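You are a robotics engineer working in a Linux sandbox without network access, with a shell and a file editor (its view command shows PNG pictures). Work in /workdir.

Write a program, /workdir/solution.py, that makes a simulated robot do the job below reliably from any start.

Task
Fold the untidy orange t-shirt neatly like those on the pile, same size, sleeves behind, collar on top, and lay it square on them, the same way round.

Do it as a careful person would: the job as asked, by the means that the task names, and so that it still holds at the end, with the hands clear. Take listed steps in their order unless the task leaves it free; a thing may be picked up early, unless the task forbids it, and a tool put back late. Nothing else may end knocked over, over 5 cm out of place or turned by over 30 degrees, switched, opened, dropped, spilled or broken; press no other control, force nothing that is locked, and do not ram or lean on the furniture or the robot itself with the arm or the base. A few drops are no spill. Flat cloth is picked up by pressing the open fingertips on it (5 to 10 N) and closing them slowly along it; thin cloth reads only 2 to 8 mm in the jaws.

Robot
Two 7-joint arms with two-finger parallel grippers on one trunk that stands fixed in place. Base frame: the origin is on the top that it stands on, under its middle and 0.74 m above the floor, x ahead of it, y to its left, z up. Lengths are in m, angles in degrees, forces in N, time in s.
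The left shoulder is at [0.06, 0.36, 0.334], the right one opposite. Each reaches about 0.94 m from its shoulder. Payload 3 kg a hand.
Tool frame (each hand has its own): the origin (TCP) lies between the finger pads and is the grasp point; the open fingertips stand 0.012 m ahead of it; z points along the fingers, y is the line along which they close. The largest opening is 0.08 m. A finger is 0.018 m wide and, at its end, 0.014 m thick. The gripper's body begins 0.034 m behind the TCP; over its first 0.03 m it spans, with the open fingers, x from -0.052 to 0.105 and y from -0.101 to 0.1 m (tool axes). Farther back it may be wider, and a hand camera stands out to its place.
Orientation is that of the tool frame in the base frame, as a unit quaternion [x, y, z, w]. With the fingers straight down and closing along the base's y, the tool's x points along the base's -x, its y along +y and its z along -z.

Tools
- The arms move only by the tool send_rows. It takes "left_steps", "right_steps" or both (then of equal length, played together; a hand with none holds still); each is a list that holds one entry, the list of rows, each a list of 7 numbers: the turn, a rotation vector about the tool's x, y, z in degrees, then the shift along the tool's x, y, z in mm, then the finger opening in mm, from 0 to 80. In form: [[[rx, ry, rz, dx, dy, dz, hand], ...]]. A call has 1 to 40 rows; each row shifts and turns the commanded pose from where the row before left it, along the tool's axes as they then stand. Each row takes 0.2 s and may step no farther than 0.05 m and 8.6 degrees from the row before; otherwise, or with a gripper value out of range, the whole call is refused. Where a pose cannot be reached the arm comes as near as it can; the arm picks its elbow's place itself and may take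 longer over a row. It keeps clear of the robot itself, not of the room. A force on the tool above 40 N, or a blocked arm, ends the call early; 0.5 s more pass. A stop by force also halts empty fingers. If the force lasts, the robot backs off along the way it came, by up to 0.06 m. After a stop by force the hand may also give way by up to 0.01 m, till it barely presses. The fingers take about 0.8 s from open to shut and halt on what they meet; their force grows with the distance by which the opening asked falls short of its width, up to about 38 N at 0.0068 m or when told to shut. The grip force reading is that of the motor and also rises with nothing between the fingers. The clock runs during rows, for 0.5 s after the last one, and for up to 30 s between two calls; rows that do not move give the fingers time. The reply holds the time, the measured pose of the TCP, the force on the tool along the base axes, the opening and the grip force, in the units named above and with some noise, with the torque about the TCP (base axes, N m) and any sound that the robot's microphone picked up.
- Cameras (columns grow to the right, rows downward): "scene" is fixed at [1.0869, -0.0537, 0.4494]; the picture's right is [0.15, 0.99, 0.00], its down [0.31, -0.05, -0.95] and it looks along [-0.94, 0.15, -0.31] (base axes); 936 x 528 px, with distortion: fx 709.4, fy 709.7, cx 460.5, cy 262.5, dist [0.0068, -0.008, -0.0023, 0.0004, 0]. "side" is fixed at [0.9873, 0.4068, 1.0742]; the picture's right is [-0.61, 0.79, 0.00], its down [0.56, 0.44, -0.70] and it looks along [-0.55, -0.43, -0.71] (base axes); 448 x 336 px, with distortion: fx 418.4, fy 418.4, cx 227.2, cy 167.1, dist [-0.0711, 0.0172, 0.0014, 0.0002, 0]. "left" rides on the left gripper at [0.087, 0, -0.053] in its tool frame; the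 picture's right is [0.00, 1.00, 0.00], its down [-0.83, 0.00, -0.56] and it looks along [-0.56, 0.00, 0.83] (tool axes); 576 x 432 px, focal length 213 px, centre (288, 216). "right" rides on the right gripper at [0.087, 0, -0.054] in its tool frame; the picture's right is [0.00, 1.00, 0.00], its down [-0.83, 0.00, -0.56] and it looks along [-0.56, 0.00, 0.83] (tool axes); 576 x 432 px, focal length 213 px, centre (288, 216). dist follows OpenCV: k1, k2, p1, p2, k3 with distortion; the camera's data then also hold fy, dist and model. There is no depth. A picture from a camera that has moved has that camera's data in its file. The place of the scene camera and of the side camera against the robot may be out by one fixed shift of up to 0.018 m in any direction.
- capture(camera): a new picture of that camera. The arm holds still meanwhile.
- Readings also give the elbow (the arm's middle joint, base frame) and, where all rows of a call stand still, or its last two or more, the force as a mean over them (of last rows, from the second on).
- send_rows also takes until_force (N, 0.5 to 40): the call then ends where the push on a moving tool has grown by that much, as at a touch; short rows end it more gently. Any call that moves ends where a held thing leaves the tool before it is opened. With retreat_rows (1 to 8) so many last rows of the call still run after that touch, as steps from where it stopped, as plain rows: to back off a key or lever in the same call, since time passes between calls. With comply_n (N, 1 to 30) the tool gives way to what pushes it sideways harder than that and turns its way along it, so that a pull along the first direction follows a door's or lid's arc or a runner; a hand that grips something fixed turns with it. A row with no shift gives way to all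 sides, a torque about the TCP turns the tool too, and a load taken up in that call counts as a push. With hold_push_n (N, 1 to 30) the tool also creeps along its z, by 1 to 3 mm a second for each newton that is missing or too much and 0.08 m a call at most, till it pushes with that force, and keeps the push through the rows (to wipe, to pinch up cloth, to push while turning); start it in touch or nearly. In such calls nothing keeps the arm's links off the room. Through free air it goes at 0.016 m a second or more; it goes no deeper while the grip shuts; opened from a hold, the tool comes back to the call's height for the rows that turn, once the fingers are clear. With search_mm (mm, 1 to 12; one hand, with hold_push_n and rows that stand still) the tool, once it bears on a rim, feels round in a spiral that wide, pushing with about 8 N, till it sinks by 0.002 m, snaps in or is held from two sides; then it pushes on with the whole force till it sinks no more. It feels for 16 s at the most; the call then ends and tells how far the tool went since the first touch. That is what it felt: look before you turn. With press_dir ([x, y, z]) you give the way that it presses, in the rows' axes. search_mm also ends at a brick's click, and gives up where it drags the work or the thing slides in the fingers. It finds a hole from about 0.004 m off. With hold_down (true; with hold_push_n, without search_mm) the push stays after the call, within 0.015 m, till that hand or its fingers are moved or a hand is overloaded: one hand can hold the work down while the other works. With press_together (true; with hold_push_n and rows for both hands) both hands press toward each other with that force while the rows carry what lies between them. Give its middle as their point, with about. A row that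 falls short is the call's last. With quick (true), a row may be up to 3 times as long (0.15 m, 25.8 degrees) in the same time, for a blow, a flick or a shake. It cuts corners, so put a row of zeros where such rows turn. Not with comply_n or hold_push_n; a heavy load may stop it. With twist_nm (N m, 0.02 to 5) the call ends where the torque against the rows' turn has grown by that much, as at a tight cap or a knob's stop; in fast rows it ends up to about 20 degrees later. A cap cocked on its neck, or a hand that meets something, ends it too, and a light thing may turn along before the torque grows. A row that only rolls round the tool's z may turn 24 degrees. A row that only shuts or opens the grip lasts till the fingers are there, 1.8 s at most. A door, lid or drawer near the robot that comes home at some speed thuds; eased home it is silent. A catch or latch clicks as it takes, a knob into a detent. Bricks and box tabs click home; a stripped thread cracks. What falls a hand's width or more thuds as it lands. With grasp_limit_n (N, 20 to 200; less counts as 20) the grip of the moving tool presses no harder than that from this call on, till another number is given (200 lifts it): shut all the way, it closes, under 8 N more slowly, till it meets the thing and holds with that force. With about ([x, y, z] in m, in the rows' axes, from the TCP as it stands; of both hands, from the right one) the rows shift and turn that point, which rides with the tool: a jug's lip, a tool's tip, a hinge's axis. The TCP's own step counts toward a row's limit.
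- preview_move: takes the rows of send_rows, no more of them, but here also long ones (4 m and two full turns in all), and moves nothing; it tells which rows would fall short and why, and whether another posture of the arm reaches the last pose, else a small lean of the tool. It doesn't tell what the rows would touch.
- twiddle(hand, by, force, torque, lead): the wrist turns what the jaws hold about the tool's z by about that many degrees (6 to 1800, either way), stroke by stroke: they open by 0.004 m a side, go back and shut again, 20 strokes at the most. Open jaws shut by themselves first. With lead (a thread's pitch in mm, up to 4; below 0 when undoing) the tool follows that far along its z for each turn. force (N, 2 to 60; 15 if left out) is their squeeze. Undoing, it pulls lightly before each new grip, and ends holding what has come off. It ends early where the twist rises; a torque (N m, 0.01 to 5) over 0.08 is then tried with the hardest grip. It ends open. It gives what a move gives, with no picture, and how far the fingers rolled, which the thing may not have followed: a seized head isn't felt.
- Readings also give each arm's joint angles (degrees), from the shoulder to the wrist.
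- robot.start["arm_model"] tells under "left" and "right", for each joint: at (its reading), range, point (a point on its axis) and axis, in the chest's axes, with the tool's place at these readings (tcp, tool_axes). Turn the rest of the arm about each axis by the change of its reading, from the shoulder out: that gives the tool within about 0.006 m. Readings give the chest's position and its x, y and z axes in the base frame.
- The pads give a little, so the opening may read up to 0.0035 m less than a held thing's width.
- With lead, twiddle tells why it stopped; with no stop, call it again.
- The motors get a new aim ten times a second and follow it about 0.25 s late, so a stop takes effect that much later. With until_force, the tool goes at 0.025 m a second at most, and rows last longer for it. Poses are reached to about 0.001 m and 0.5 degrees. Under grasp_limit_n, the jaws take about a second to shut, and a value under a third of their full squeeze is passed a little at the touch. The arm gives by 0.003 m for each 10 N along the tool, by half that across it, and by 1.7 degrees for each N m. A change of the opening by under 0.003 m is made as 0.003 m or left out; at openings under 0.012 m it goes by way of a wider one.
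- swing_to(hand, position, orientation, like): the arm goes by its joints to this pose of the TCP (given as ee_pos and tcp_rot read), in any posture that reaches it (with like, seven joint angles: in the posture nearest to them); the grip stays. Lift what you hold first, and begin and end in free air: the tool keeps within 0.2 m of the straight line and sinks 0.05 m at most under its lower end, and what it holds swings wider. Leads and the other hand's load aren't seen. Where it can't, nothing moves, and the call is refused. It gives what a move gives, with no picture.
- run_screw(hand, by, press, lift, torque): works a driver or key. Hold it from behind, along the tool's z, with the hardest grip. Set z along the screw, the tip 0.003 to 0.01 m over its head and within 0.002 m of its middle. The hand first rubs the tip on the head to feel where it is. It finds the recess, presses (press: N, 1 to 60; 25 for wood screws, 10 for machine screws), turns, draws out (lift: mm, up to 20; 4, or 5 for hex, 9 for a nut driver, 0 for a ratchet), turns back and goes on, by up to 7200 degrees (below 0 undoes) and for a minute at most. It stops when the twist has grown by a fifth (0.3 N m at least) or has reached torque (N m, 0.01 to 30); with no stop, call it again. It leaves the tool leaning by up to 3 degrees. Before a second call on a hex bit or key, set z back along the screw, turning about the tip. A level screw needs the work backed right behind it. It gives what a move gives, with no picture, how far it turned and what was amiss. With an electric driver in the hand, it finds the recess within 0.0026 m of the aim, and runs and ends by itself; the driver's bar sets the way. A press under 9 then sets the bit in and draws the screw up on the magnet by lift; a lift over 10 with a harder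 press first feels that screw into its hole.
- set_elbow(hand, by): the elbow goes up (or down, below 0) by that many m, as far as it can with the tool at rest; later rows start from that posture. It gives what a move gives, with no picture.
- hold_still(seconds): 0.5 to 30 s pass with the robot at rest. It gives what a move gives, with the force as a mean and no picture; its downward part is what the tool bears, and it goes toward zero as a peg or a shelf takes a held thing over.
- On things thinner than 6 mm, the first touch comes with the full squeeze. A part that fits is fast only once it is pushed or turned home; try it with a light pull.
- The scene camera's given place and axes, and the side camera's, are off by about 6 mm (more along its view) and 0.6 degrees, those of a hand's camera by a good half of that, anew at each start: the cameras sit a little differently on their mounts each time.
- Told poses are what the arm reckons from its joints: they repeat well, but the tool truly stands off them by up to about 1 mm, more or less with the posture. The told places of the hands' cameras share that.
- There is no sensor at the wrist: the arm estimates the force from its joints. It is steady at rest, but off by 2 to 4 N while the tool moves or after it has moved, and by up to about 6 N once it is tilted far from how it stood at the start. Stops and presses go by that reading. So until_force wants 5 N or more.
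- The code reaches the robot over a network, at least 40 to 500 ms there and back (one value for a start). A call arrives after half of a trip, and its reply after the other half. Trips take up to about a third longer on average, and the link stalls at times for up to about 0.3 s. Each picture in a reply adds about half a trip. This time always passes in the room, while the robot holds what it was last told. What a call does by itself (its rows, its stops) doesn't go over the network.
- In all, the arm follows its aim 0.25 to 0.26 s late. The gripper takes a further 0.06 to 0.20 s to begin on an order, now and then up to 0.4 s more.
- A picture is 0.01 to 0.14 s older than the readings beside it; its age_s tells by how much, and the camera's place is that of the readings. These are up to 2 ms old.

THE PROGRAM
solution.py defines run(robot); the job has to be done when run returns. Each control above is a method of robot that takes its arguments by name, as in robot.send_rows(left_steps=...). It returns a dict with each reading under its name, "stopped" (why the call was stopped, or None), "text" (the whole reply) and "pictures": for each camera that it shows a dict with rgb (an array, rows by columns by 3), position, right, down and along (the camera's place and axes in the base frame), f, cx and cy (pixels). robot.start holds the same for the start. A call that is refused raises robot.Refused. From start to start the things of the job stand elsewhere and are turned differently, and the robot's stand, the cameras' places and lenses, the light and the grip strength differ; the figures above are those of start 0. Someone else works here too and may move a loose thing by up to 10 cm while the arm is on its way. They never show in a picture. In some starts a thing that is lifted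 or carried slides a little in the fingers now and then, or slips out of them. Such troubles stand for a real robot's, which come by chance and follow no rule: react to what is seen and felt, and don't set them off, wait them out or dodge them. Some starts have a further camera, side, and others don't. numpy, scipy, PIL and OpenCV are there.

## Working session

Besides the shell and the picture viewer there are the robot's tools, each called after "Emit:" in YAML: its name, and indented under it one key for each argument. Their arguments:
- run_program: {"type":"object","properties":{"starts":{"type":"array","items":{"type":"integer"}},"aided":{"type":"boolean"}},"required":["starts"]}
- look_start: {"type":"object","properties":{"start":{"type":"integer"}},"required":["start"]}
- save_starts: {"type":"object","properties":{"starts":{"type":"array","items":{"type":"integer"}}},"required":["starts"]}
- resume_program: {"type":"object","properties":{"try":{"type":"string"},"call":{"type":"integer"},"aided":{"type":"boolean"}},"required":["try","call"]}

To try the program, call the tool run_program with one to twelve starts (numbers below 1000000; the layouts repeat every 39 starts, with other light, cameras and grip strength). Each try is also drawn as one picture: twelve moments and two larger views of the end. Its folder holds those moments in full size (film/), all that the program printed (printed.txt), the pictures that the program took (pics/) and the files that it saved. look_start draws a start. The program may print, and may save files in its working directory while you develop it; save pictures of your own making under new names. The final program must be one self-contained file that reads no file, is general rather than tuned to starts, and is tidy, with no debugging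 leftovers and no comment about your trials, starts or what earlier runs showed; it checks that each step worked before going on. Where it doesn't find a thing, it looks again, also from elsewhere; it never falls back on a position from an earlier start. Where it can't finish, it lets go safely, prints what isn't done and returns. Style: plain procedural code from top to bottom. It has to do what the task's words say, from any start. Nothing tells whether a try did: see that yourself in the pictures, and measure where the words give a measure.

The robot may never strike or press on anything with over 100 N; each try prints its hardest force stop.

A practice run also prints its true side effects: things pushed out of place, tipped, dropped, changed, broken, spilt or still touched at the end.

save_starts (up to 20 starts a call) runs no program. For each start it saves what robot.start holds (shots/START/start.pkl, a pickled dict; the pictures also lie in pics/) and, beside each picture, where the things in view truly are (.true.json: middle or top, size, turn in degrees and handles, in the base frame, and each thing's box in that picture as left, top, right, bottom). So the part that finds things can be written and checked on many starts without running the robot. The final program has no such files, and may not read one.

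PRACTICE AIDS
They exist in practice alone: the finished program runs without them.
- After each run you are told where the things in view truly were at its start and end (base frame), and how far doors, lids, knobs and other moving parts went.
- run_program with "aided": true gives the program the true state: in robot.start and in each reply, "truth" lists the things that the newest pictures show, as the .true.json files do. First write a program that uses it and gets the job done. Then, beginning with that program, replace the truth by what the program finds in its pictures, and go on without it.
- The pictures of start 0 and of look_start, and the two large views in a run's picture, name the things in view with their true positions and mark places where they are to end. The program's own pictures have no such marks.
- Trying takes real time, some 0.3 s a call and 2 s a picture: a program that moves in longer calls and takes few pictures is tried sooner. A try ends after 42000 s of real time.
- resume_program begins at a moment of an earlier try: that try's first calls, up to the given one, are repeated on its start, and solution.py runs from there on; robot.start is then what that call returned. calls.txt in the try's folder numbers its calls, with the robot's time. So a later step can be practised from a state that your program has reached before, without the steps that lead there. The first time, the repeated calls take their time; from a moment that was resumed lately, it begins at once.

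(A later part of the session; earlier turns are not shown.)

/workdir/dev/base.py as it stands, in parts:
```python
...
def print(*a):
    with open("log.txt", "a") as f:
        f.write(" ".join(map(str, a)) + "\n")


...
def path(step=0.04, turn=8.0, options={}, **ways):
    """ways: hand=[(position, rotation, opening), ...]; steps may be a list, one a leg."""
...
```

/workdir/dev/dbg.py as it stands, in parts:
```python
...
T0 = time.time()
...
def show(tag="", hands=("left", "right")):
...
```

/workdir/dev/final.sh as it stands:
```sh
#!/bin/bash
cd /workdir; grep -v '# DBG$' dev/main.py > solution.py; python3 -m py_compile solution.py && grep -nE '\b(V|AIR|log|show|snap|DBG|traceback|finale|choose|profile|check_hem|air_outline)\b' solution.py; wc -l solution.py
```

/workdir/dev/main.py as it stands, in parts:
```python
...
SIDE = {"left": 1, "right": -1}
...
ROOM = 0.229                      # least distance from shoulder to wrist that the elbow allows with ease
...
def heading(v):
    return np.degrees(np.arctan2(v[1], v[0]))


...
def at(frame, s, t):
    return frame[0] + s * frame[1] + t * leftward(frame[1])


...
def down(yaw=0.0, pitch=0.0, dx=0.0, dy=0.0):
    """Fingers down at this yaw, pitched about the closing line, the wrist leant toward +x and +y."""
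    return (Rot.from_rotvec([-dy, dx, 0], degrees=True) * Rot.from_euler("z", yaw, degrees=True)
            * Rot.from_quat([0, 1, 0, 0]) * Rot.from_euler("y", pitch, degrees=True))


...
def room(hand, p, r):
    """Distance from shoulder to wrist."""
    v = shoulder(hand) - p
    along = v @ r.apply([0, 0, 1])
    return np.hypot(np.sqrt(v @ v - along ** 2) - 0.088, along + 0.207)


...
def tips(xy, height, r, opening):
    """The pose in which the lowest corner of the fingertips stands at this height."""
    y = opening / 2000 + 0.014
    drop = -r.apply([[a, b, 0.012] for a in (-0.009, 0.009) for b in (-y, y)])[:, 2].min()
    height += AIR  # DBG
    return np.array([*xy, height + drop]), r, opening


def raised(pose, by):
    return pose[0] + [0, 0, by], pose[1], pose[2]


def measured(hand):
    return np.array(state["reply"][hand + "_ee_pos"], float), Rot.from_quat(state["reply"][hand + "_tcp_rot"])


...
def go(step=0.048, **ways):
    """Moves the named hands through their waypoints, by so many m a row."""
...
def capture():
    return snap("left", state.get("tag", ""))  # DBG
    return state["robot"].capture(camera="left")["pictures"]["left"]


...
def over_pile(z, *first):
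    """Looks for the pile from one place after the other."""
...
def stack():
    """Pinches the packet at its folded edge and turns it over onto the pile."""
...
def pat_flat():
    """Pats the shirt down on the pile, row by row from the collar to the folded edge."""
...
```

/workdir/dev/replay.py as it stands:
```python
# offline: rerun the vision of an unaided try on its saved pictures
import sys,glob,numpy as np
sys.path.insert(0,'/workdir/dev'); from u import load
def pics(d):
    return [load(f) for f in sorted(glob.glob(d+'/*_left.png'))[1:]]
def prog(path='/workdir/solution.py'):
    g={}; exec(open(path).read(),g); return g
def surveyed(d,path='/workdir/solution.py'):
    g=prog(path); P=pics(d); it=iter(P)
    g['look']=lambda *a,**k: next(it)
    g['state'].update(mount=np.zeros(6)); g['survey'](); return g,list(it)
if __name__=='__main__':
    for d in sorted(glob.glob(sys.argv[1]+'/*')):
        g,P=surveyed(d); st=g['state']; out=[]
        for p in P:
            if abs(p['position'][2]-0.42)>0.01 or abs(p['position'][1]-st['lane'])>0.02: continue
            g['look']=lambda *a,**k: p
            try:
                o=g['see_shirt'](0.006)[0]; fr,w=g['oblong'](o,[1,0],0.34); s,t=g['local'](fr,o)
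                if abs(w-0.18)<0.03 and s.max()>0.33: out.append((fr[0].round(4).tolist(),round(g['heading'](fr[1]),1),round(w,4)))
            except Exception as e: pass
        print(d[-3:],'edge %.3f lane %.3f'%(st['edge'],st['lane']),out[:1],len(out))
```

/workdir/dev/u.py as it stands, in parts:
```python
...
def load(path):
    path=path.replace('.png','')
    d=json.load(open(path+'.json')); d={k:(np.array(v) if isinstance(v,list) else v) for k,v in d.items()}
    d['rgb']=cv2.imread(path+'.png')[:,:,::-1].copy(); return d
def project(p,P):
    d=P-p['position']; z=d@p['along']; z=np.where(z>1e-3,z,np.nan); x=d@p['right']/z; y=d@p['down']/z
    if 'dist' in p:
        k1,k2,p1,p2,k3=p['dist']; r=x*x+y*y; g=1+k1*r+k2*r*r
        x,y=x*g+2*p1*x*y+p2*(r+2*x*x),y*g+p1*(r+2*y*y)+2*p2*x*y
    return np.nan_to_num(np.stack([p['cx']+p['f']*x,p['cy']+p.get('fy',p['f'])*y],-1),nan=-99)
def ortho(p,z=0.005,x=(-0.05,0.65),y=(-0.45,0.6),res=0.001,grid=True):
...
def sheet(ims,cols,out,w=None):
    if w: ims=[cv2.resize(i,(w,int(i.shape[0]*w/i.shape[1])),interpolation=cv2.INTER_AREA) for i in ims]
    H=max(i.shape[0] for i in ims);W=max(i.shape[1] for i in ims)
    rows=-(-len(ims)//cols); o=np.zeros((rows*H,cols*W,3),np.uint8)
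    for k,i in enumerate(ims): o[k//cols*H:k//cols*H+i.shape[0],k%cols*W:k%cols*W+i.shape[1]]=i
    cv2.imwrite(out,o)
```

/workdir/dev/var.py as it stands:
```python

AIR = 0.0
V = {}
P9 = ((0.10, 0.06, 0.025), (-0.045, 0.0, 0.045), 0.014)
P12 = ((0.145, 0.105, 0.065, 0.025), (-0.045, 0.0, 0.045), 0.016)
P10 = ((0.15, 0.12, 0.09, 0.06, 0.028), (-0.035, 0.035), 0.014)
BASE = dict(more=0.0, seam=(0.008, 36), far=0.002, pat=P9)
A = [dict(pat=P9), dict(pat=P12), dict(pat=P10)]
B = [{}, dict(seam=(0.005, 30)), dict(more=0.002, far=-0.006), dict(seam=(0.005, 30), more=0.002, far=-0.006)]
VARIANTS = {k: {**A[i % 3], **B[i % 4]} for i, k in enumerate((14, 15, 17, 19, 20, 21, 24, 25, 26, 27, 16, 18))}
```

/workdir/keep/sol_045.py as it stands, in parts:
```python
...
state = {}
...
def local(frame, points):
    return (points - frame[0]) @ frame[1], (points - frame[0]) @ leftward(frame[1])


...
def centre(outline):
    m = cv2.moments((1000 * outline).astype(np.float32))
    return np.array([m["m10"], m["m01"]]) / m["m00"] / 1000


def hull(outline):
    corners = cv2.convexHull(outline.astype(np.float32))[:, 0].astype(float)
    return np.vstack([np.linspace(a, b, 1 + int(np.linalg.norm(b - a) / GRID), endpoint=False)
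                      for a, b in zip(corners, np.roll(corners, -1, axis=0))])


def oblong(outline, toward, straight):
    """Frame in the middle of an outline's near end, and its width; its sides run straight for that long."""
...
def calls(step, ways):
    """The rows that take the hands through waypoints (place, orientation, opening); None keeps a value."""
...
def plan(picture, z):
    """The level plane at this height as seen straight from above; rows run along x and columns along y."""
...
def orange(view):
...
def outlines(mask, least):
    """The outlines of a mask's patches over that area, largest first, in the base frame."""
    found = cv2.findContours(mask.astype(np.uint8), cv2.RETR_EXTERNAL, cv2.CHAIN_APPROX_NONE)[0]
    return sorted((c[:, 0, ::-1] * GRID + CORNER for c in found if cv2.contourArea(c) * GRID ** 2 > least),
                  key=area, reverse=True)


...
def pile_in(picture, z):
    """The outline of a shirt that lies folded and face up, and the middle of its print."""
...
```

View /workdir/v/a.png

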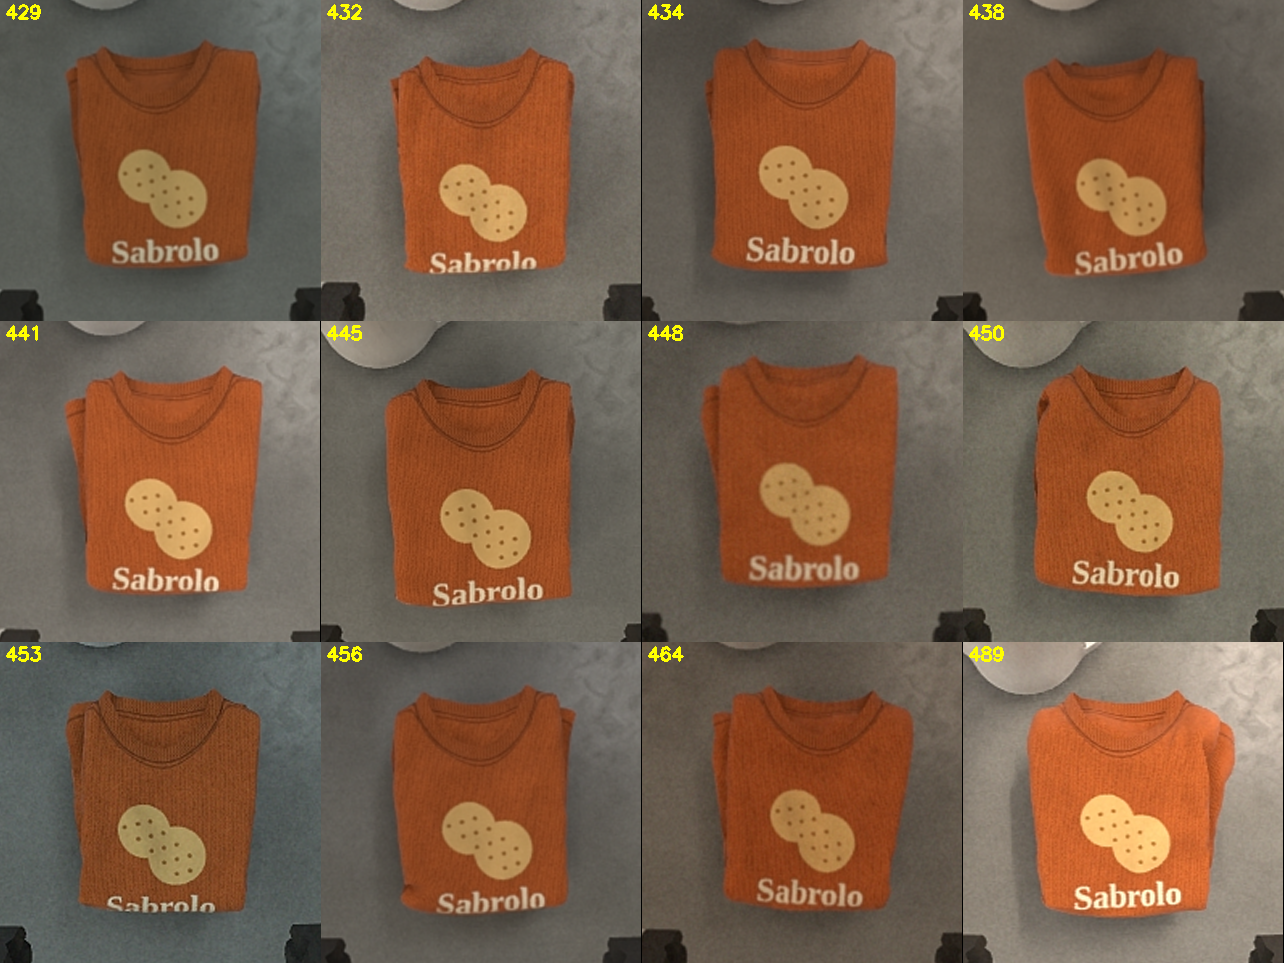

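```bash
cd /workdir; for r in 045 046 047 048 049 050; do echo "== $r"; python3 dev/wid.py $(ls -d keep/$r/* | grep -v /411) | tail -4; done; cat > dev/splay.py <<'E'
import sys,glob,cv2,numpy as np,importlib.util,pickle,re
sys.path.insert(0,'dev'); from u import *
spec=importlib.util.spec_from_file_location('S','keep/sol_045.py'); S=importlib.util.module_from_spec(spec); spec.loader.exec_module(S)
S.state['mount']=np.zeros(6)
def shirt(p,z):
    v=S.plan(p,z); f=S.outlines(S.orange(v),0.025)
    return min(f,key=lambda c:np.linalg.norm(S.centre(c)-[0.3,0]))
def prof(o,fr,bands):
    s,t=S.local(fr,o); r=[]
    for a,b in bands:
        m=(s>a)&(s<b); r+= [t[m].min(),t[m].max()] if m.any() else [np.nan]*2
    return 1000*np.array(r)
out=[]
for d in sys.argv[1:]:
  try:
    fs=sorted(glob.glob(d+'/*_left.png')); A=[(f,load(f)) for f in fs]
    P=[p for f,p in A[5:] if abs(p['position'][2]-0.42)<0.01 and p['position'][1]<0.1 and p['position'][0]>0.38]
    pk=P[-1]; o2=shirt(pk,0.016); fr2,w2=S.oblong(o2,[1,0],0.14); b=prof(o2,fr2,[(0.0,0.05),(0.15,0.25)])
    o3,m=S.pile_in(A[-1][1],0.075); o0,m0=S.pile_in(A[1][1] if S.pile_in(A[1][1],0.052) else A[2][1],0.052)
    fp,wp=S.oblong(S.hull(o0),S.centre(o0)-m0,0.17); c=prof(o3,fp,[(-0.02,0.05),(0.14,0.25)])
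    T=float(open(d+'/calls.txt').read().strip().split('\n')[-1].split()[1])
    out.append(dict(d=d,run=d.split('/')[1],L=int(d[-3:])%39,pile=tuple((np.round(S.centre(o0)/0.05-[0.5,0.65])*0.05).round(2)),pk=b,end=c,T=T,pkfr=fr2))
  except Exception as e: print(d,e)
pickle.dump(out,open('v/splay.pk','wb'))
E
python3 dev/splay.py $(ls -d keep/04[5-9]/* keep/050/* keep/054/* | grep -v /411)
python3 - <<'E'
import pickle,numpy as np
D=pickle.load(open('/workdir/v/splay.pk','rb'))
for d in D: d['g']=(d['end'][3]-d['end'][2])-(d['pk'][3]-d['pk'][2]); d['W']=d['end'][3]-d['end'][2]
for key in ('run','pile','L'):
    for v in sorted({d[key] for d in D}):
        g=np.array([d['g'] for d in D if d[key]==v]); W=np.array([d['W'] for d in D if d[key]==v])
        print(key,v,len(g),'gain %.1f sd %.1f'%(g.mean(),g.std()),'W %.1f'%W.mean(), g.round().astype(int).tolist() if key=='L' else '')
print(np.corrcoef([d['g'] for d in D],[d['T'] for d in D])[0,1])
E
```

```text
== 045
 -95.4  95.1]
sd [2.4 2.1 1.7 1.8 2.7 1.9 1.7 1.8 3.1 3.8 2.4 2.5 7.1 4.2]
W [171.6 176.9 173.8 178.8 172.6 174.8 190.5] [3.9 3.4 4.  3.3 3.8 3.4 8.1]
[0.47 0.73 0.72 0.73 0.35 0.84 1.  ]
== 046
 -95.9  94.3]
sd [6.  2.3 2.2 1.8 2.3 2.3 1.9 2.  3.6 2.  2.4 3.5 3.  4.5]
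W [173.1 176.1 172.9 179.1 172.9 176.4 190.2] [8.1 3.9 4.1 3.5 4.  4.8 5.6]
[0.81 0.68 0.56 0.33 0.81 0.52 1.  ]
== 047
 -95.1  92.4]
sd [1.8 3.8 1.7 1.8 1.9 1.7 2.4 2.2 2.  3.  2.1 2.7 3.3 6.1]
W [169.1 175.3 172.6 178.  172.2 174.2 187.5] [5.  3.4 3.4 4.2 4.  4.  5. ]
[0.1  0.52 0.64 0.49 0.28 0.64 1.  ]
== 048
 -98.7  95.2]
sd [4.5 2.  2.2 1.7 2.7 1.7 2.  2.6 4.8 4.6 2.2 4.2 4.  4.9]
W [173.2 178.3 175.8 181.6 173.7 177.3 193.8] [6.1 3.6 4.  4.3 8.  4.4 7.5]
[0.55 0.54 0.59 0.28 0.58 0.51 1.  ]
== 049
 -91.7  93.7]
sd [3.  2.7 1.5 1.4 1.6 1.4 2.3 1.9 2.5 3.1 2.4 3.5 4.2 3.9]
W [163.9 167.9 165.1 171.2 164.4 168.7 185.4] [5.1 2.8 2.8 3.9 4.9 3.3 5.4]
[0.3  0.31 0.25 0.27 0.27 0.05 1.  ]
== 050
 -91.3  91.7]
sd [3.5 4.  2.1 2.3 2.2 2.7 2.5 2.5 3.  3.3 2.7 3.4 3.8 3.9]
W [163.9 169.6 167.7 173.  167.5 168.1 183. ] [6.5 4.3 4.6 4.8 5.1 4.8 4.8]
[-0.03  0.22  0.39  0.14  0.12  0.23  1.  ]
run 045 12 gain 17.9 sd 7.6 W 190.5 
run 046 12 gain 17.3 sd 3.3 W 190.2 
run 047 12 gain 15.4 sd 5.5 W 187.5 
run 048 12 gain 20.2 sd 7.1 W 193.8 
run 049 12 gain 21.0 sd 6.2 W 185.4 
run 050 11 gain 15.5 sd 6.6 W 183.0 
run 054 12 gain 24.9 sd 10.6 W 191.6 
pile (np.float64(0.25), np.float64(0.45)) 15 gain 26.1 sd 8.5 W 192.8 
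pile (np.float64(0.3), np.float64(0.3)) 5 gain 16.3 sd 3.7 W 191.8 
pile (np.float64(0.3), np.float64(0.35)) 9 gain 17.4 sd 6.4 W 189.5 
pile (np.float64(0.3), np.float64(0.4)) 54 gain 17.4 sd 6.7 W 187.5 
L 0 2 gain 22.8 sd 7.7 W 190.0 [15, 31]
L 1 2 gain 22.3 sd 4.1 W 189.8 [26, 18]
L 2 2 gain 14.8 sd 2.4 W 182.8 [12, 17]
L 3 2 gain 16.7 sd 1.9 W 185.6 [19, 15]
L 4 1 gain 18.0 sd 0.0 W 185.0 [18]
L 5 2 gain 13.8 sd 3.4 W 187.5 [10, 17]
L 6 1 gain 5.8 sd 0.0 W 182.2 [6]
L 7 2 gain 15.8 sd 4.0 W 188.9 [12, 20]
L 8 2 gain 17.5 sd 2.6 W 188.3 [20, 15]
L 9 2 gain 15.8 sd 2.7 W 181.7 [18, 13]
L 10 1 gain 18.6 sd 0.0 W 187.2 [19]
L 11 2 gain 11.1 sd 2.1 W 181.5 [9, 13]
L 12 2 gain 21.7 sd 12.0 W 188.1 [10, 34]
L 13 2 gain 6.6 sd 0.5 W 178.3 [7, 6]
L 14 2 gain 16.2 sd 0.1 W 182.2 [16, 16]
L 15 1 gain 20.2 sd 0.0 W 186.8 [20]
L 16 7 gain 26.7 sd 6.4 W 189.7 [20, 28, 37, 32, 19, 31, 20]
L 17 1 gain 8.6 sd 0.0 W 183.1 [9]
L 18 5 gain 16.3 sd 3.7 W 191.8 [18, 11, 14, 22, 16]
L 19 2 gain 25.2 sd 7.2 W 196.2 [18, 32]
L 20 1 gain 23.1 sd 0.0 W 193.1 [23]
L 21 8 gain 25.6 sd 9.9 W 195.5 [37, 21, 23, 24, 30, 16, 11, 43]
L 22 3 gain 25.0 sd 3.6 W 194.7 [22, 23, 30]
L 23 1 gain 14.8 sd 0.0 W 184.8 [15]
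L 24 2 gain 19.1 sd 4.1 W 188.1 [15, 23]
L 25 2 gain 15.5 sd 0.4 W 186.6 [15, 16]
L 26 1 gain 15.7 sd 0.0 W 188.2 [16]
L 27 2 gain 14.6 sd 2.5 W 183.6 [12, 17]
L 28 2 gain 11.6 sd 4.2 W 186.5 [16, 7]
L 29 1 gain 14.5 sd 0.0 W 181.5 [14]
L 30 3 gain 17.1 sd 2.6 W 194.6 [18, 20, 14]
L 31 2 gain 15.3 sd 4.8 W 186.6 [20, 11]
L 32 1 gain 17.0 sd 0.0 W 192.0 [17]
L 33 2 gain 23.9 sd 1.4 W 196.1 [25, 23]
L 34 2 gain 20.3 sd 0.2 W 188.6 [20, 21]
L 35 2 gain 30.3 sd 11.7 W 198.1 [19, 42]
L 36 1 gain 10.7 sd 0.0 W 181.3 [11]
L 37 2 gain 16.8 sd 0.5 W 189.2 [16, 17]
L 38 2 gain 13.9 sd 1.0 W 184.7 [15, 13]
0.11857199222481331
```

```bash
cd /workdir; sed -n '75,110p' keep/054/489/calls.txt | tr '\n' ';'; echo; sed -n '72,106p' keep/054/464/calls.txt | tr '\n' ';'; echo; sed -n '70,104p' keep/054/441/calls.txt | tr '\n' ';'; echo; ls runs/054_start489/pics | grep -v left | tr '\n' ' '; ls runs/054_start464/pics | grep -v left | tr '\n' ' ';  ls runs/054_start441/pics | grep -v left | tr '\n' ' '; nproc; python3 - <<'E'
import sys; sys.path.insert(0,'dev')
from replay import *
import pickle
out={}
for n in (429,441,448,450,464,489,445):
    g,P=surveyed('keep/054/%d'%n); st=g['state']
    p=load('runs/054_start%d/pics/000_scene.png'%n)
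    out[n]=dict(mount=st['mount'].tolist(),edge=float(st['edge']),lane=float(st['lane']),strip=float(st['strip']),top=float(st['pile']['top']),middle=st['pile']['middle'].tolist(),cam=p['position'].round(3).tolist())
    print(n,p['position'].round(3))
open('dev/states.py','w').write('\n\nSTATES = '+repr(out)+'\n')
E
```

```text
75 143.9 s send_rows;76 145.8 s send_rows;77 149.3 s send_rows;78 157.1 s send_rows;79 157.6 s preview_move;80 161.2 s send_rows;81 161.4 s capture;82 162.0 s preview_move;83 165.7 s send_rows;84 166.0 s capture;85 169.3 s swing_to;86 172.0 s swing_to;87 172.3 s preview_move;88 173.8 s send_rows;89 174.0 s capture;90 175.4 s send_rows;91 177.0 s send_rows;92 178.3 s send_rows;93 180.7 s send_rows;94 186.9 s send_rows;95 191.5 s send_rows;96 194.7 s send_rows;97 197.4 s send_rows;98 200.8 s send_rows;99 209.5 s send_rows;100 218.3 s send_rows;101 219.9 s send_rows;102 221.1 s send_rows;103 221.3 s preview_move;104 224.1 s send_rows;105 224.4 s capture;106 224.9 s preview_move;107 226.6 s send_rows;108 226.9 s capture;109 230.3 s send_rows;
72 118.2 s send_rows;73 121.4 s send_rows;74 124.6 s send_rows;75 124.7 s preview_move;76 128.0 s send_rows;77 128.1 s capture;78 128.3 s preview_move;79 131.7 s send_rows;80 131.8 s capture;81 135.6 s swing_to;82 138.1 s swing_to;83 138.2 s preview_move;84 139.5 s send_rows;85 139.6 s capture;86 140.7 s send_rows;87 142.1 s send_rows;88 143.3 s send_rows;89 144.8 s send_rows;90 150.6 s send_rows;91 154.9 s send_rows;92 157.9 s send_rows;93 160.2 s send_rows;94 163.4 s send_rows;95 172.0 s send_rows;96 180.6 s send_rows;97 182.0 s send_rows;98 183.0 s send_rows;99 183.1 s preview_move;100 186.3 s send_rows;101 186.4 s capture;102 186.6 s preview_move;103 188.8 s send_rows;104 188.9 s capture;105 192.2 s send_rows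;
70 116.3 s send_rows;71 117.9 s send_rows;72 121.1 s send_rows;73 129.0 s send_rows;74 129.1 s preview_move;75 132.3 s send_rows;76 132.4 s capture;77 132.7 s preview_move;78 135.5 s send_rows;79 135.6 s capture;80 138.7 s swing_to;81 141.2 s swing_to;82 141.3 s preview_move;83 142.6 s send_rows;84 142.7 s capture;85 143.9 s send_rows;86 145.5 s send_rows;87 146.7 s send_rows;88 148.1 s send_rows;89 153.9 s send_rows;90 158.2 s send_rows;91 161.2 s send_rows;92 163.4 s send_rows;93 166.6 s send_rows;94 175.2 s send_rows;95 183.8 s send_rows;96 185.4 s send_rows;97 186.4 s send_rows;98 186.5 s preview_move;99 189.7 s send_rows;100 189.8 s capture;101 190.1 s preview_move;102 192.2 s send_rows;103 192.3 s capture;
000_right.json 000_right.png 000_scene.json 000_scene.png 000_side.json 000_side.png 000_right.json 000_right.png 000_scene.json 000_scene.png 000_side.json 000_side.png 000_right.json 000_right.png 000_scene.json 000_scene.png 000_side.json 000_side.png 2
429 [1.018 0.212 0.452]
441 [1.032 0.162 0.382]
448 [1.048 0.248 0.417]
450 [0.934 0.68  0.444]
464 [1.086 0.139 0.458]
489 [ 0.937 -0.397  0.323]
445 [ 0.95  -0.296  0.342]
```

```bash
cd /workdir; cat > dev/res.py <<'E'


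def begin(robot):
    p = np.array(robot.capture(camera="scene")["pictures"]["scene"]["position"])
    n = min(STATES, key=lambda n: np.linalg.norm(p - STATES[n]["cam"])); s = STATES[n]
    state.update(robot=robot, reply=robot.start, mount=np.array(s["mount"]), aim={}, edge=s["edge"], lane=s["lane"], strip=s["strip"],
                 pile={"top": s["top"], "middle": np.array(s["middle"])})
    for h in SIDE:
        state["aim"][h] = (*measured(h), round(1000 * robot.start[h + "_width"]))
    return n


def widths(tag):
    pile = state["pile"]; state["tag"] = tag
    z = pile["top"] + 0.016
    o, m = pile_in(over_pile(z, pile["middle"] + [0.03, 0]), z)
    s, t = local(pile["frame"], o)
    r = [[int(round(1000 * f(t[(s > a) & (s < b)]))) for f in (np.min, np.max)] for a, b in ((-0.02, 0.05), (0.05, 0.10), (0.10, 0.15), (0.15, 0.25))]
    print(tag, r, [b - a for a, b in r], "s", round(1000 * s.min()), round(1000 * (s.max() - pile["length"])))
E
cat > dev/probe4.py <<'E'


_snap = snap
def snap(cam, tag=""):
    if tag in ("above", "laid"): _snap("side", tag)
    if tag == "above":
        _snap("left", tag); _snap("right", tag)
    return _snap(cam, tag)

def run(robot):
    n = begin(robot); print(n)
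    stack(); widths("prepat"); pat_flat(); widths("patted")
    print("real", time.time() - T0)
E
cat dev/main.py dev/dbg.py dev/dbg2.py dev/var.py dev/states.py dev/res.py dev/probe4.py > solution.py; python3 -m py_compile solution.py
```

```text
(no output)
```

Emit:
resume_program:
  try: "054_start464"
  call: 74

```text
start 464: the program ran to its end; ended at 189 s after 37 calls; force stops 0; side effects: none; picture: runs/055_start464/film.png
truly, at the start (base frame, m): orange t-shirt middle [0.22, -0.003, 0.006], its own corners (two of the hem, then the upper outer ends) [[0.205, -0.063, 0.013], [0.115, 0.246, 0.013], [0.201, -0.024, 0.017], [0.302, -0.006, 0.021]], the middle of its top edge [0.189, -0.187, 0.002], 61% lying open; folded orange t-shirt middle [0.323, 0.432, 0.052], turned 90.0 degrees; folded orange t-shirt middle [0.31, 0.433, 0.031], turned 91.0 degrees; folded orange t-shirt middle [0.319, 0.43, 0.01], turned 89.0 degrees
truly, at the end (base frame, m): orange t-shirt middle [0.33, 0.436, 0.074], its own corners (two of the hem, then the upper outer ends) [[0.232, 0.379, 0.073], [0.234, 0.455, 0.069], [0.297, 0.386, 0.071], [0.307, 0.495, 0.075]], the middle of its top edge [0.216, 0.443, 0.064], 27% lying open; folded orange t-shirt middle [0.323, 0.432, 0.052], turned 90.0 degrees; folded orange t-shirt middle [0.31, 0.433, 0.031], turned 91.0 degrees; folded orange t-shirt middle [0.319, 0.43, 0.01], turned 89.0 degrees
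464
prepat [[-86, 85], [-93, 84], [-97, 91], [-101, 93]] [171, 177, 188, 194] s 0 9
patted [[-87, 84], [-95, 85], [-98, 94], [-102, 94]] [171, 180, 192, 196] s -3 10
real 2150.167381286621
```

Emit:
resume_program:
  try: "054_start489"
  call: 78

```text
start 489: the program ran to its end; ended at 228 s after 37 calls; force stops 0; side effects: none; picture: runs/056_start489/film.png
truly, at the start (base frame, m): orange t-shirt middle [0.225, 0.024, 0.006], its own corners (two of the hem, then the upper outer ends) [[0.222, -0.038, 0.013], [0.073, 0.247, 0.013], [0.211, -0.001, 0.017], [0.306, 0.037, 0.021]], the middle of its top edge [0.231, -0.163, 0.002], 60% lying open; folded orange t-shirt middle [0.273, 0.482, 0.052], turned 90.0 degrees; folded orange t-shirt middle [0.26, 0.483, 0.031], turned 91.0 degrees; folded orange t-shirt middle [0.269, 0.48, 0.01], turned 89.0 degrees
truly, at the end (base frame, m): orange t-shirt middle [0.28, 0.483, 0.075], its own corners (two of the hem, then the upper outer ends) [[0.187, 0.427, 0.076], [0.194, 0.557, 0.064], [0.243, 0.428, 0.071], [0.234, 0.526, 0.082]], the middle of its top edge [0.164, 0.487, 0.064], 27% lying open; folded orange t-shirt middle [0.273, 0.482, 0.052], turned 90.0 degrees; folded orange t-shirt middle [0.26, 0.483, 0.031], turned 91.0 degrees; folded orange t-shirt middle [0.269, 0.48, 0.01], turned 89.0 degrees
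489
prepat [[-88, 83], [-91, 88], [-97, 92], [-96, 94]] [171, 179, 189, 190] s -3 8
patted [[-88, 88], [-91, 89], [-100, 92], [-100, 93]] [176, 180, 192, 193] s -6 9
real 2214.423647880554
```

```bash
cd /workdir; ls -lt runs | head -4
```

```text
total 1568
drwxr-xr-x 4 agent agent 4096 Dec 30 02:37 056_start489
drwxr-xr-x 4 agent agent 4096 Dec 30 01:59 055_start464
drwxr-xr-x 4 agent agent 4096 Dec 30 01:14 054_start438
```

```bash
cd /workdir; ls runs/055_start464 | grep png | tr '\n' ' '; python3 - <<'E'
import sys; sys.path.insert(0,'dev'); from u import *
ims=[]
for d,c in (('runs/055_start464',(0.23,0.43,0.2)),('runs/056_start489',(0.18,0.48,0.2))):
    for f in sorted(glob.glob(d+'/s*above*.png')):
        p=load(f); im=p['rgb'][:,:,::-1]
        if 'scene' in f or 'side' in f:
            u,v=project(p,np.array(c)); R=int(p['f']*0.2/((np.array(c)-p['position'])@p['along']))
            im=cv2.getRectSubPix(np.ascontiguousarray(im),(2*R,2*R),(float(u),float(v)))
        im=cv2.resize(im,(int(im.shape[1]*440/im.shape[0]),440),interpolation=cv2.INTER_CUBIC)[:, :520]
        im=im.copy(); cv2.putText(im,f[-22:],(5,18),0,0.6,(0,255,255),2); ims.append(im)
sheet(ims,4,'v/a.png')
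E
```

```text
film.png s01_pile_left.png s02_packet_left.png s03_last_left.png s04_above_side.png s05_above_left.png s06_above_right.png s07_above_scene.png s08_laid_side.png s09_laid_scene.png s10_prepat_left.png s11_patted_left.png 
```

View /workdir/v/a.png

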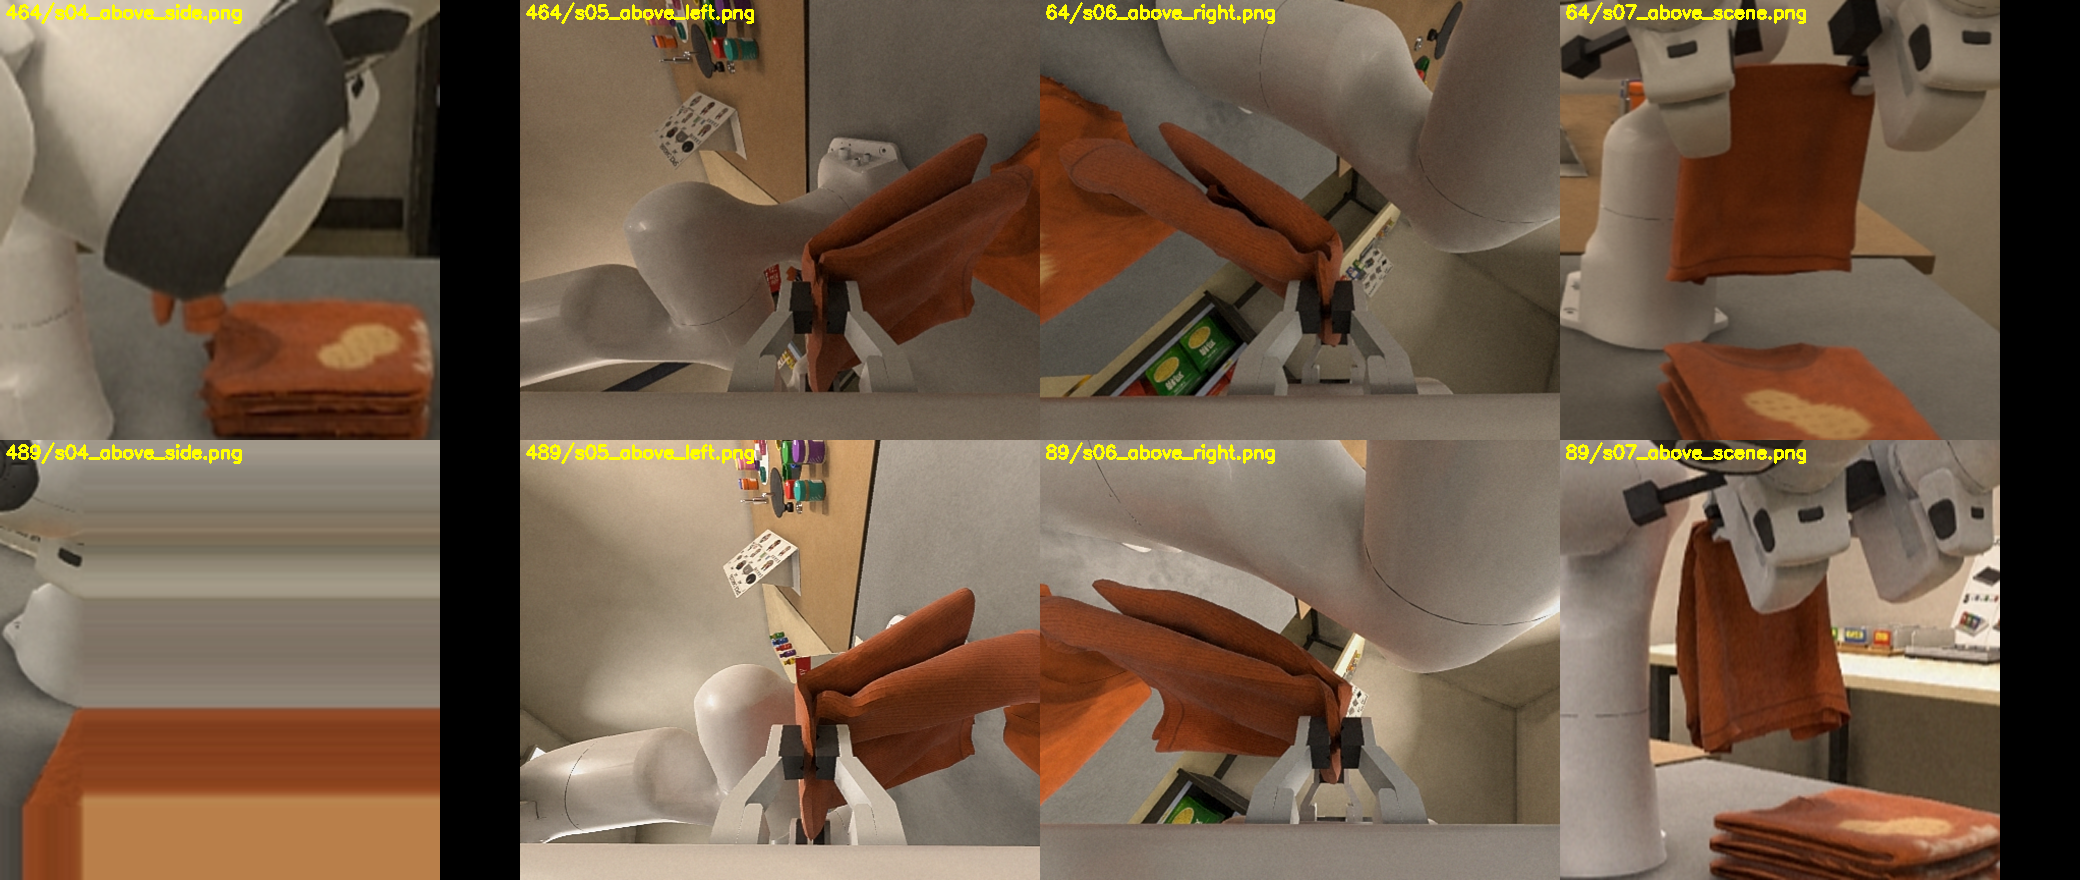

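```bash
cd /workdir; cat > dev/probe5.py <<'E'


def tuck(over=0.006):
    pile = state["pile"]
    upright = down(heading(-pile["frame"][1]), 20)

    def beside(s, sign, gap, z):
        xy = at(pile["frame"], s, sign * (pile["width"] / 2 + 0.014 + gap))
        r = next(r for r in (down(heading(-pile["frame"][1]), t) for t in range(10, 70)) if room("left", np.array([*xy, pile["top"] + 0.05]), r) >= ROOM)
        return tips(xy, pile["top"] + z, r, 0)

    for sign in (-1, 1):
        way = [beside(0.175, sign, 0.03, 0.07)]
        for s in (0.175, 0.14):
            way += [beside(s, sign, 0.03, -0.005), beside(s, sign, 0.004, -0.005), beside(s, sign, -over, 0.0), beside(s, sign, 0.03, 0.0)]
        way += [beside(0.14, sign, 0.03, 0.07)]
        if sign < 0: go(left=[raised(state["aim"]["left"], 0.01), raised(way[0], 0.05)])
        go(step=[0.048] + [0.025, 0.012, 0.005, 0.015] * 2 + [0.03], left=way)
        show("tuck", ["left"])


def run(robot):
    n = begin(robot); print(n)
    stack(); widths("prepat"); tuck(); widths("tucked"); snap("scene", "tucked"); pat_flat(); widths("patted"); snap("scene", "patted")
    print("real", time.time() - T0)
E
cat dev/main.py dev/dbg.py dev/dbg2.py dev/var.py dev/states.py dev/res.py dev/probe5.py > solution.py; python3 -m py_compile solution.py
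```

```text
(no output)
```

Emit:
resume_program:
  try: "054_start464"
  call: 74

```text
start 464: the program ran to its end; ended at 211 s after 41 calls; force stops 0; side effects: none; picture: runs/057_start464/film.png
truly, at the start (base frame, m): orange t-shirt middle [0.22, -0.003, 0.006], its own corners (two of the hem, then the upper outer ends) [[0.205, -0.063, 0.013], [0.115, 0.246, 0.013], [0.201, -0.024, 0.017], [0.302, -0.006, 0.021]], the middle of its top edge [0.189, -0.187, 0.002], 61% lying open; folded orange t-shirt middle [0.323, 0.432, 0.052], turned 90.0 degrees; folded orange t-shirt middle [0.31, 0.433, 0.031], turned 91.0 degrees; folded orange t-shirt middle [0.319, 0.43, 0.01], turned 89.0 degrees
truly, at the end (base frame, m): orange t-shirt middle [0.34, 0.44, 0.073], its own corners (two of the hem, then the upper outer ends) [[0.238, 0.371, 0.068], [0.243, 0.466, 0.069], [0.297, 0.396, 0.07], [0.32, 0.502, 0.075]], the middle of its top edge [0.224, 0.457, 0.064], 28% lying open; folded orange t-shirt middle [0.33, 0.436, 0.052], turned 87.0 degrees; folded orange t-shirt middle [0.315, 0.44, 0.031], turned 89.0 degrees; folded orange t-shirt middle [0.322, 0.436, 0.01], turned 87.0 degrees
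464
prepat [[-85, 84], [-94, 90], [-100, 97], [-104, 101]] [169, 184, 197, 205] s -2 10
tucked [[-91, 83], [-100, 86], [-105, 89], [-112, 90]] [174, 186, 194, 202] s -13 4
patted [[-92, 84], [-102, 88], [-107, 91], [-112, 91]] [176, 190, 198, 203] s -15 5
real 1114.8105566501617
```

```bash
cd /workdir; grep -A2 tuck runs/057_start464/log.txt | cut -c1-200; python3 - <<'E'
import sys; sys.path.insert(0,'dev'); from u import *
ims=[]
for d,ns in (('runs/057_start464',('prepat','tucked','patted')),('runs/055_start464',('patted',))):
  for n in ns:
    f=glob.glob(d+'/s*%s_left.png'%n)[0]
    im=ortho(load(f),0.075,(0.17,0.49),(0.27,0.59),0.0007,True); cv2.putText(im,f[5:8]+n,(5,38),0,0.6,(0,255,255),2); ims.append(im)
sheet(ims,4,'v/a.png')
E
```

```text
# tuck t=177.5 real=600 
    l [0.2935, 0.5646, 0.1377] e [1.3, -0.1, -0.7] F [-0.1, 1.2, -3.0] w 0.0 28.5 [-23, -14, -19, 166, -19, 36, -25]
# tuck t=184.5 real=678 
    l [0.2927, 0.2982, 0.139] e [0.4, 0.4, -0.4] F [-0.4, 0.0, -2.1] w 0.0 27.5 [8, -19, 6, 170, 8, 50, 6]
```

View /workdir/v/a.png

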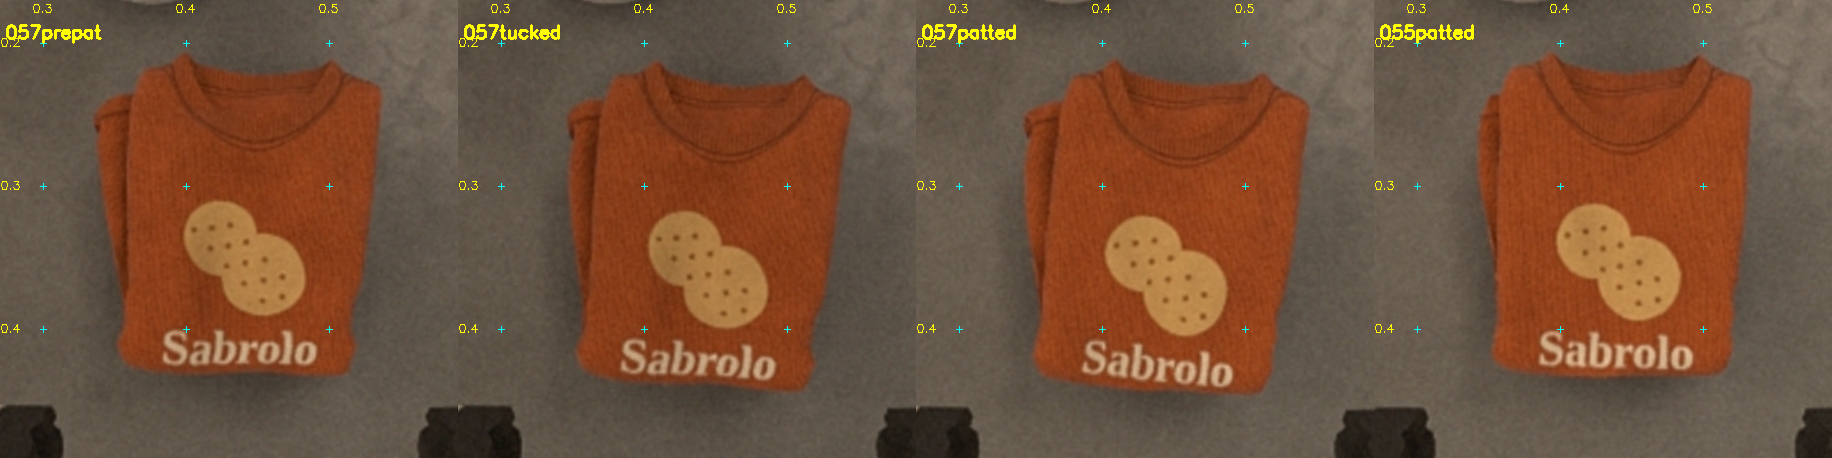

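```bash
cd /workdir; cat > dev/tri.py <<'E'
import sys,glob,cv2,numpy as np
sys.path.insert(0,'dev'); from u import *
cols=[]
for d in sys.argv[1:]:
    fs=sorted(glob.glob(d+'/*_left.png')); A=[load(f) for f in fs]
    P=[p for p in A[5:] if abs(p['position'][2]-0.42)<0.01 and p['position'][1]<0.1 and p['position'][0]>0.38]
    strip=[p for p in P if p['position'][0]<0.41][-1]; pk=P[-1]; e=A[-1]; y=pk['position'][1]; x2,y2=e['position'][0]-0.03,e['position'][1]
    a=ortho(strip,0.006,(0.07,0.58),(y-0.11,y+0.12),0.001,False); b=ortho(pk,0.014,(0.29,0.58),(y-0.11,y+0.12),0.001,False); c=ortho(e,0.075,(x2-0.135,x2+0.135),(y2-0.115,y2+0.115),0.001,False)
    w=min(i.shape[1] for i in (a,b,c)); im=np.vstack([i[:,:w] for i in (a,b,c)]); im=np.clip(im*(150/np.percentile(im[...,2],70)),0,255).astype(np.uint8)
    cv2.putText(im,d[-3:],(5,18),0,0.6,(0,255,255),2); cols.append(im)
sheet(cols,len(cols),'v/a.png')
E
python3 dev/tri.py keep/054/{464,441,448,429,489,438,456} keep/050/{403,421}
```

```text
(no output)
```

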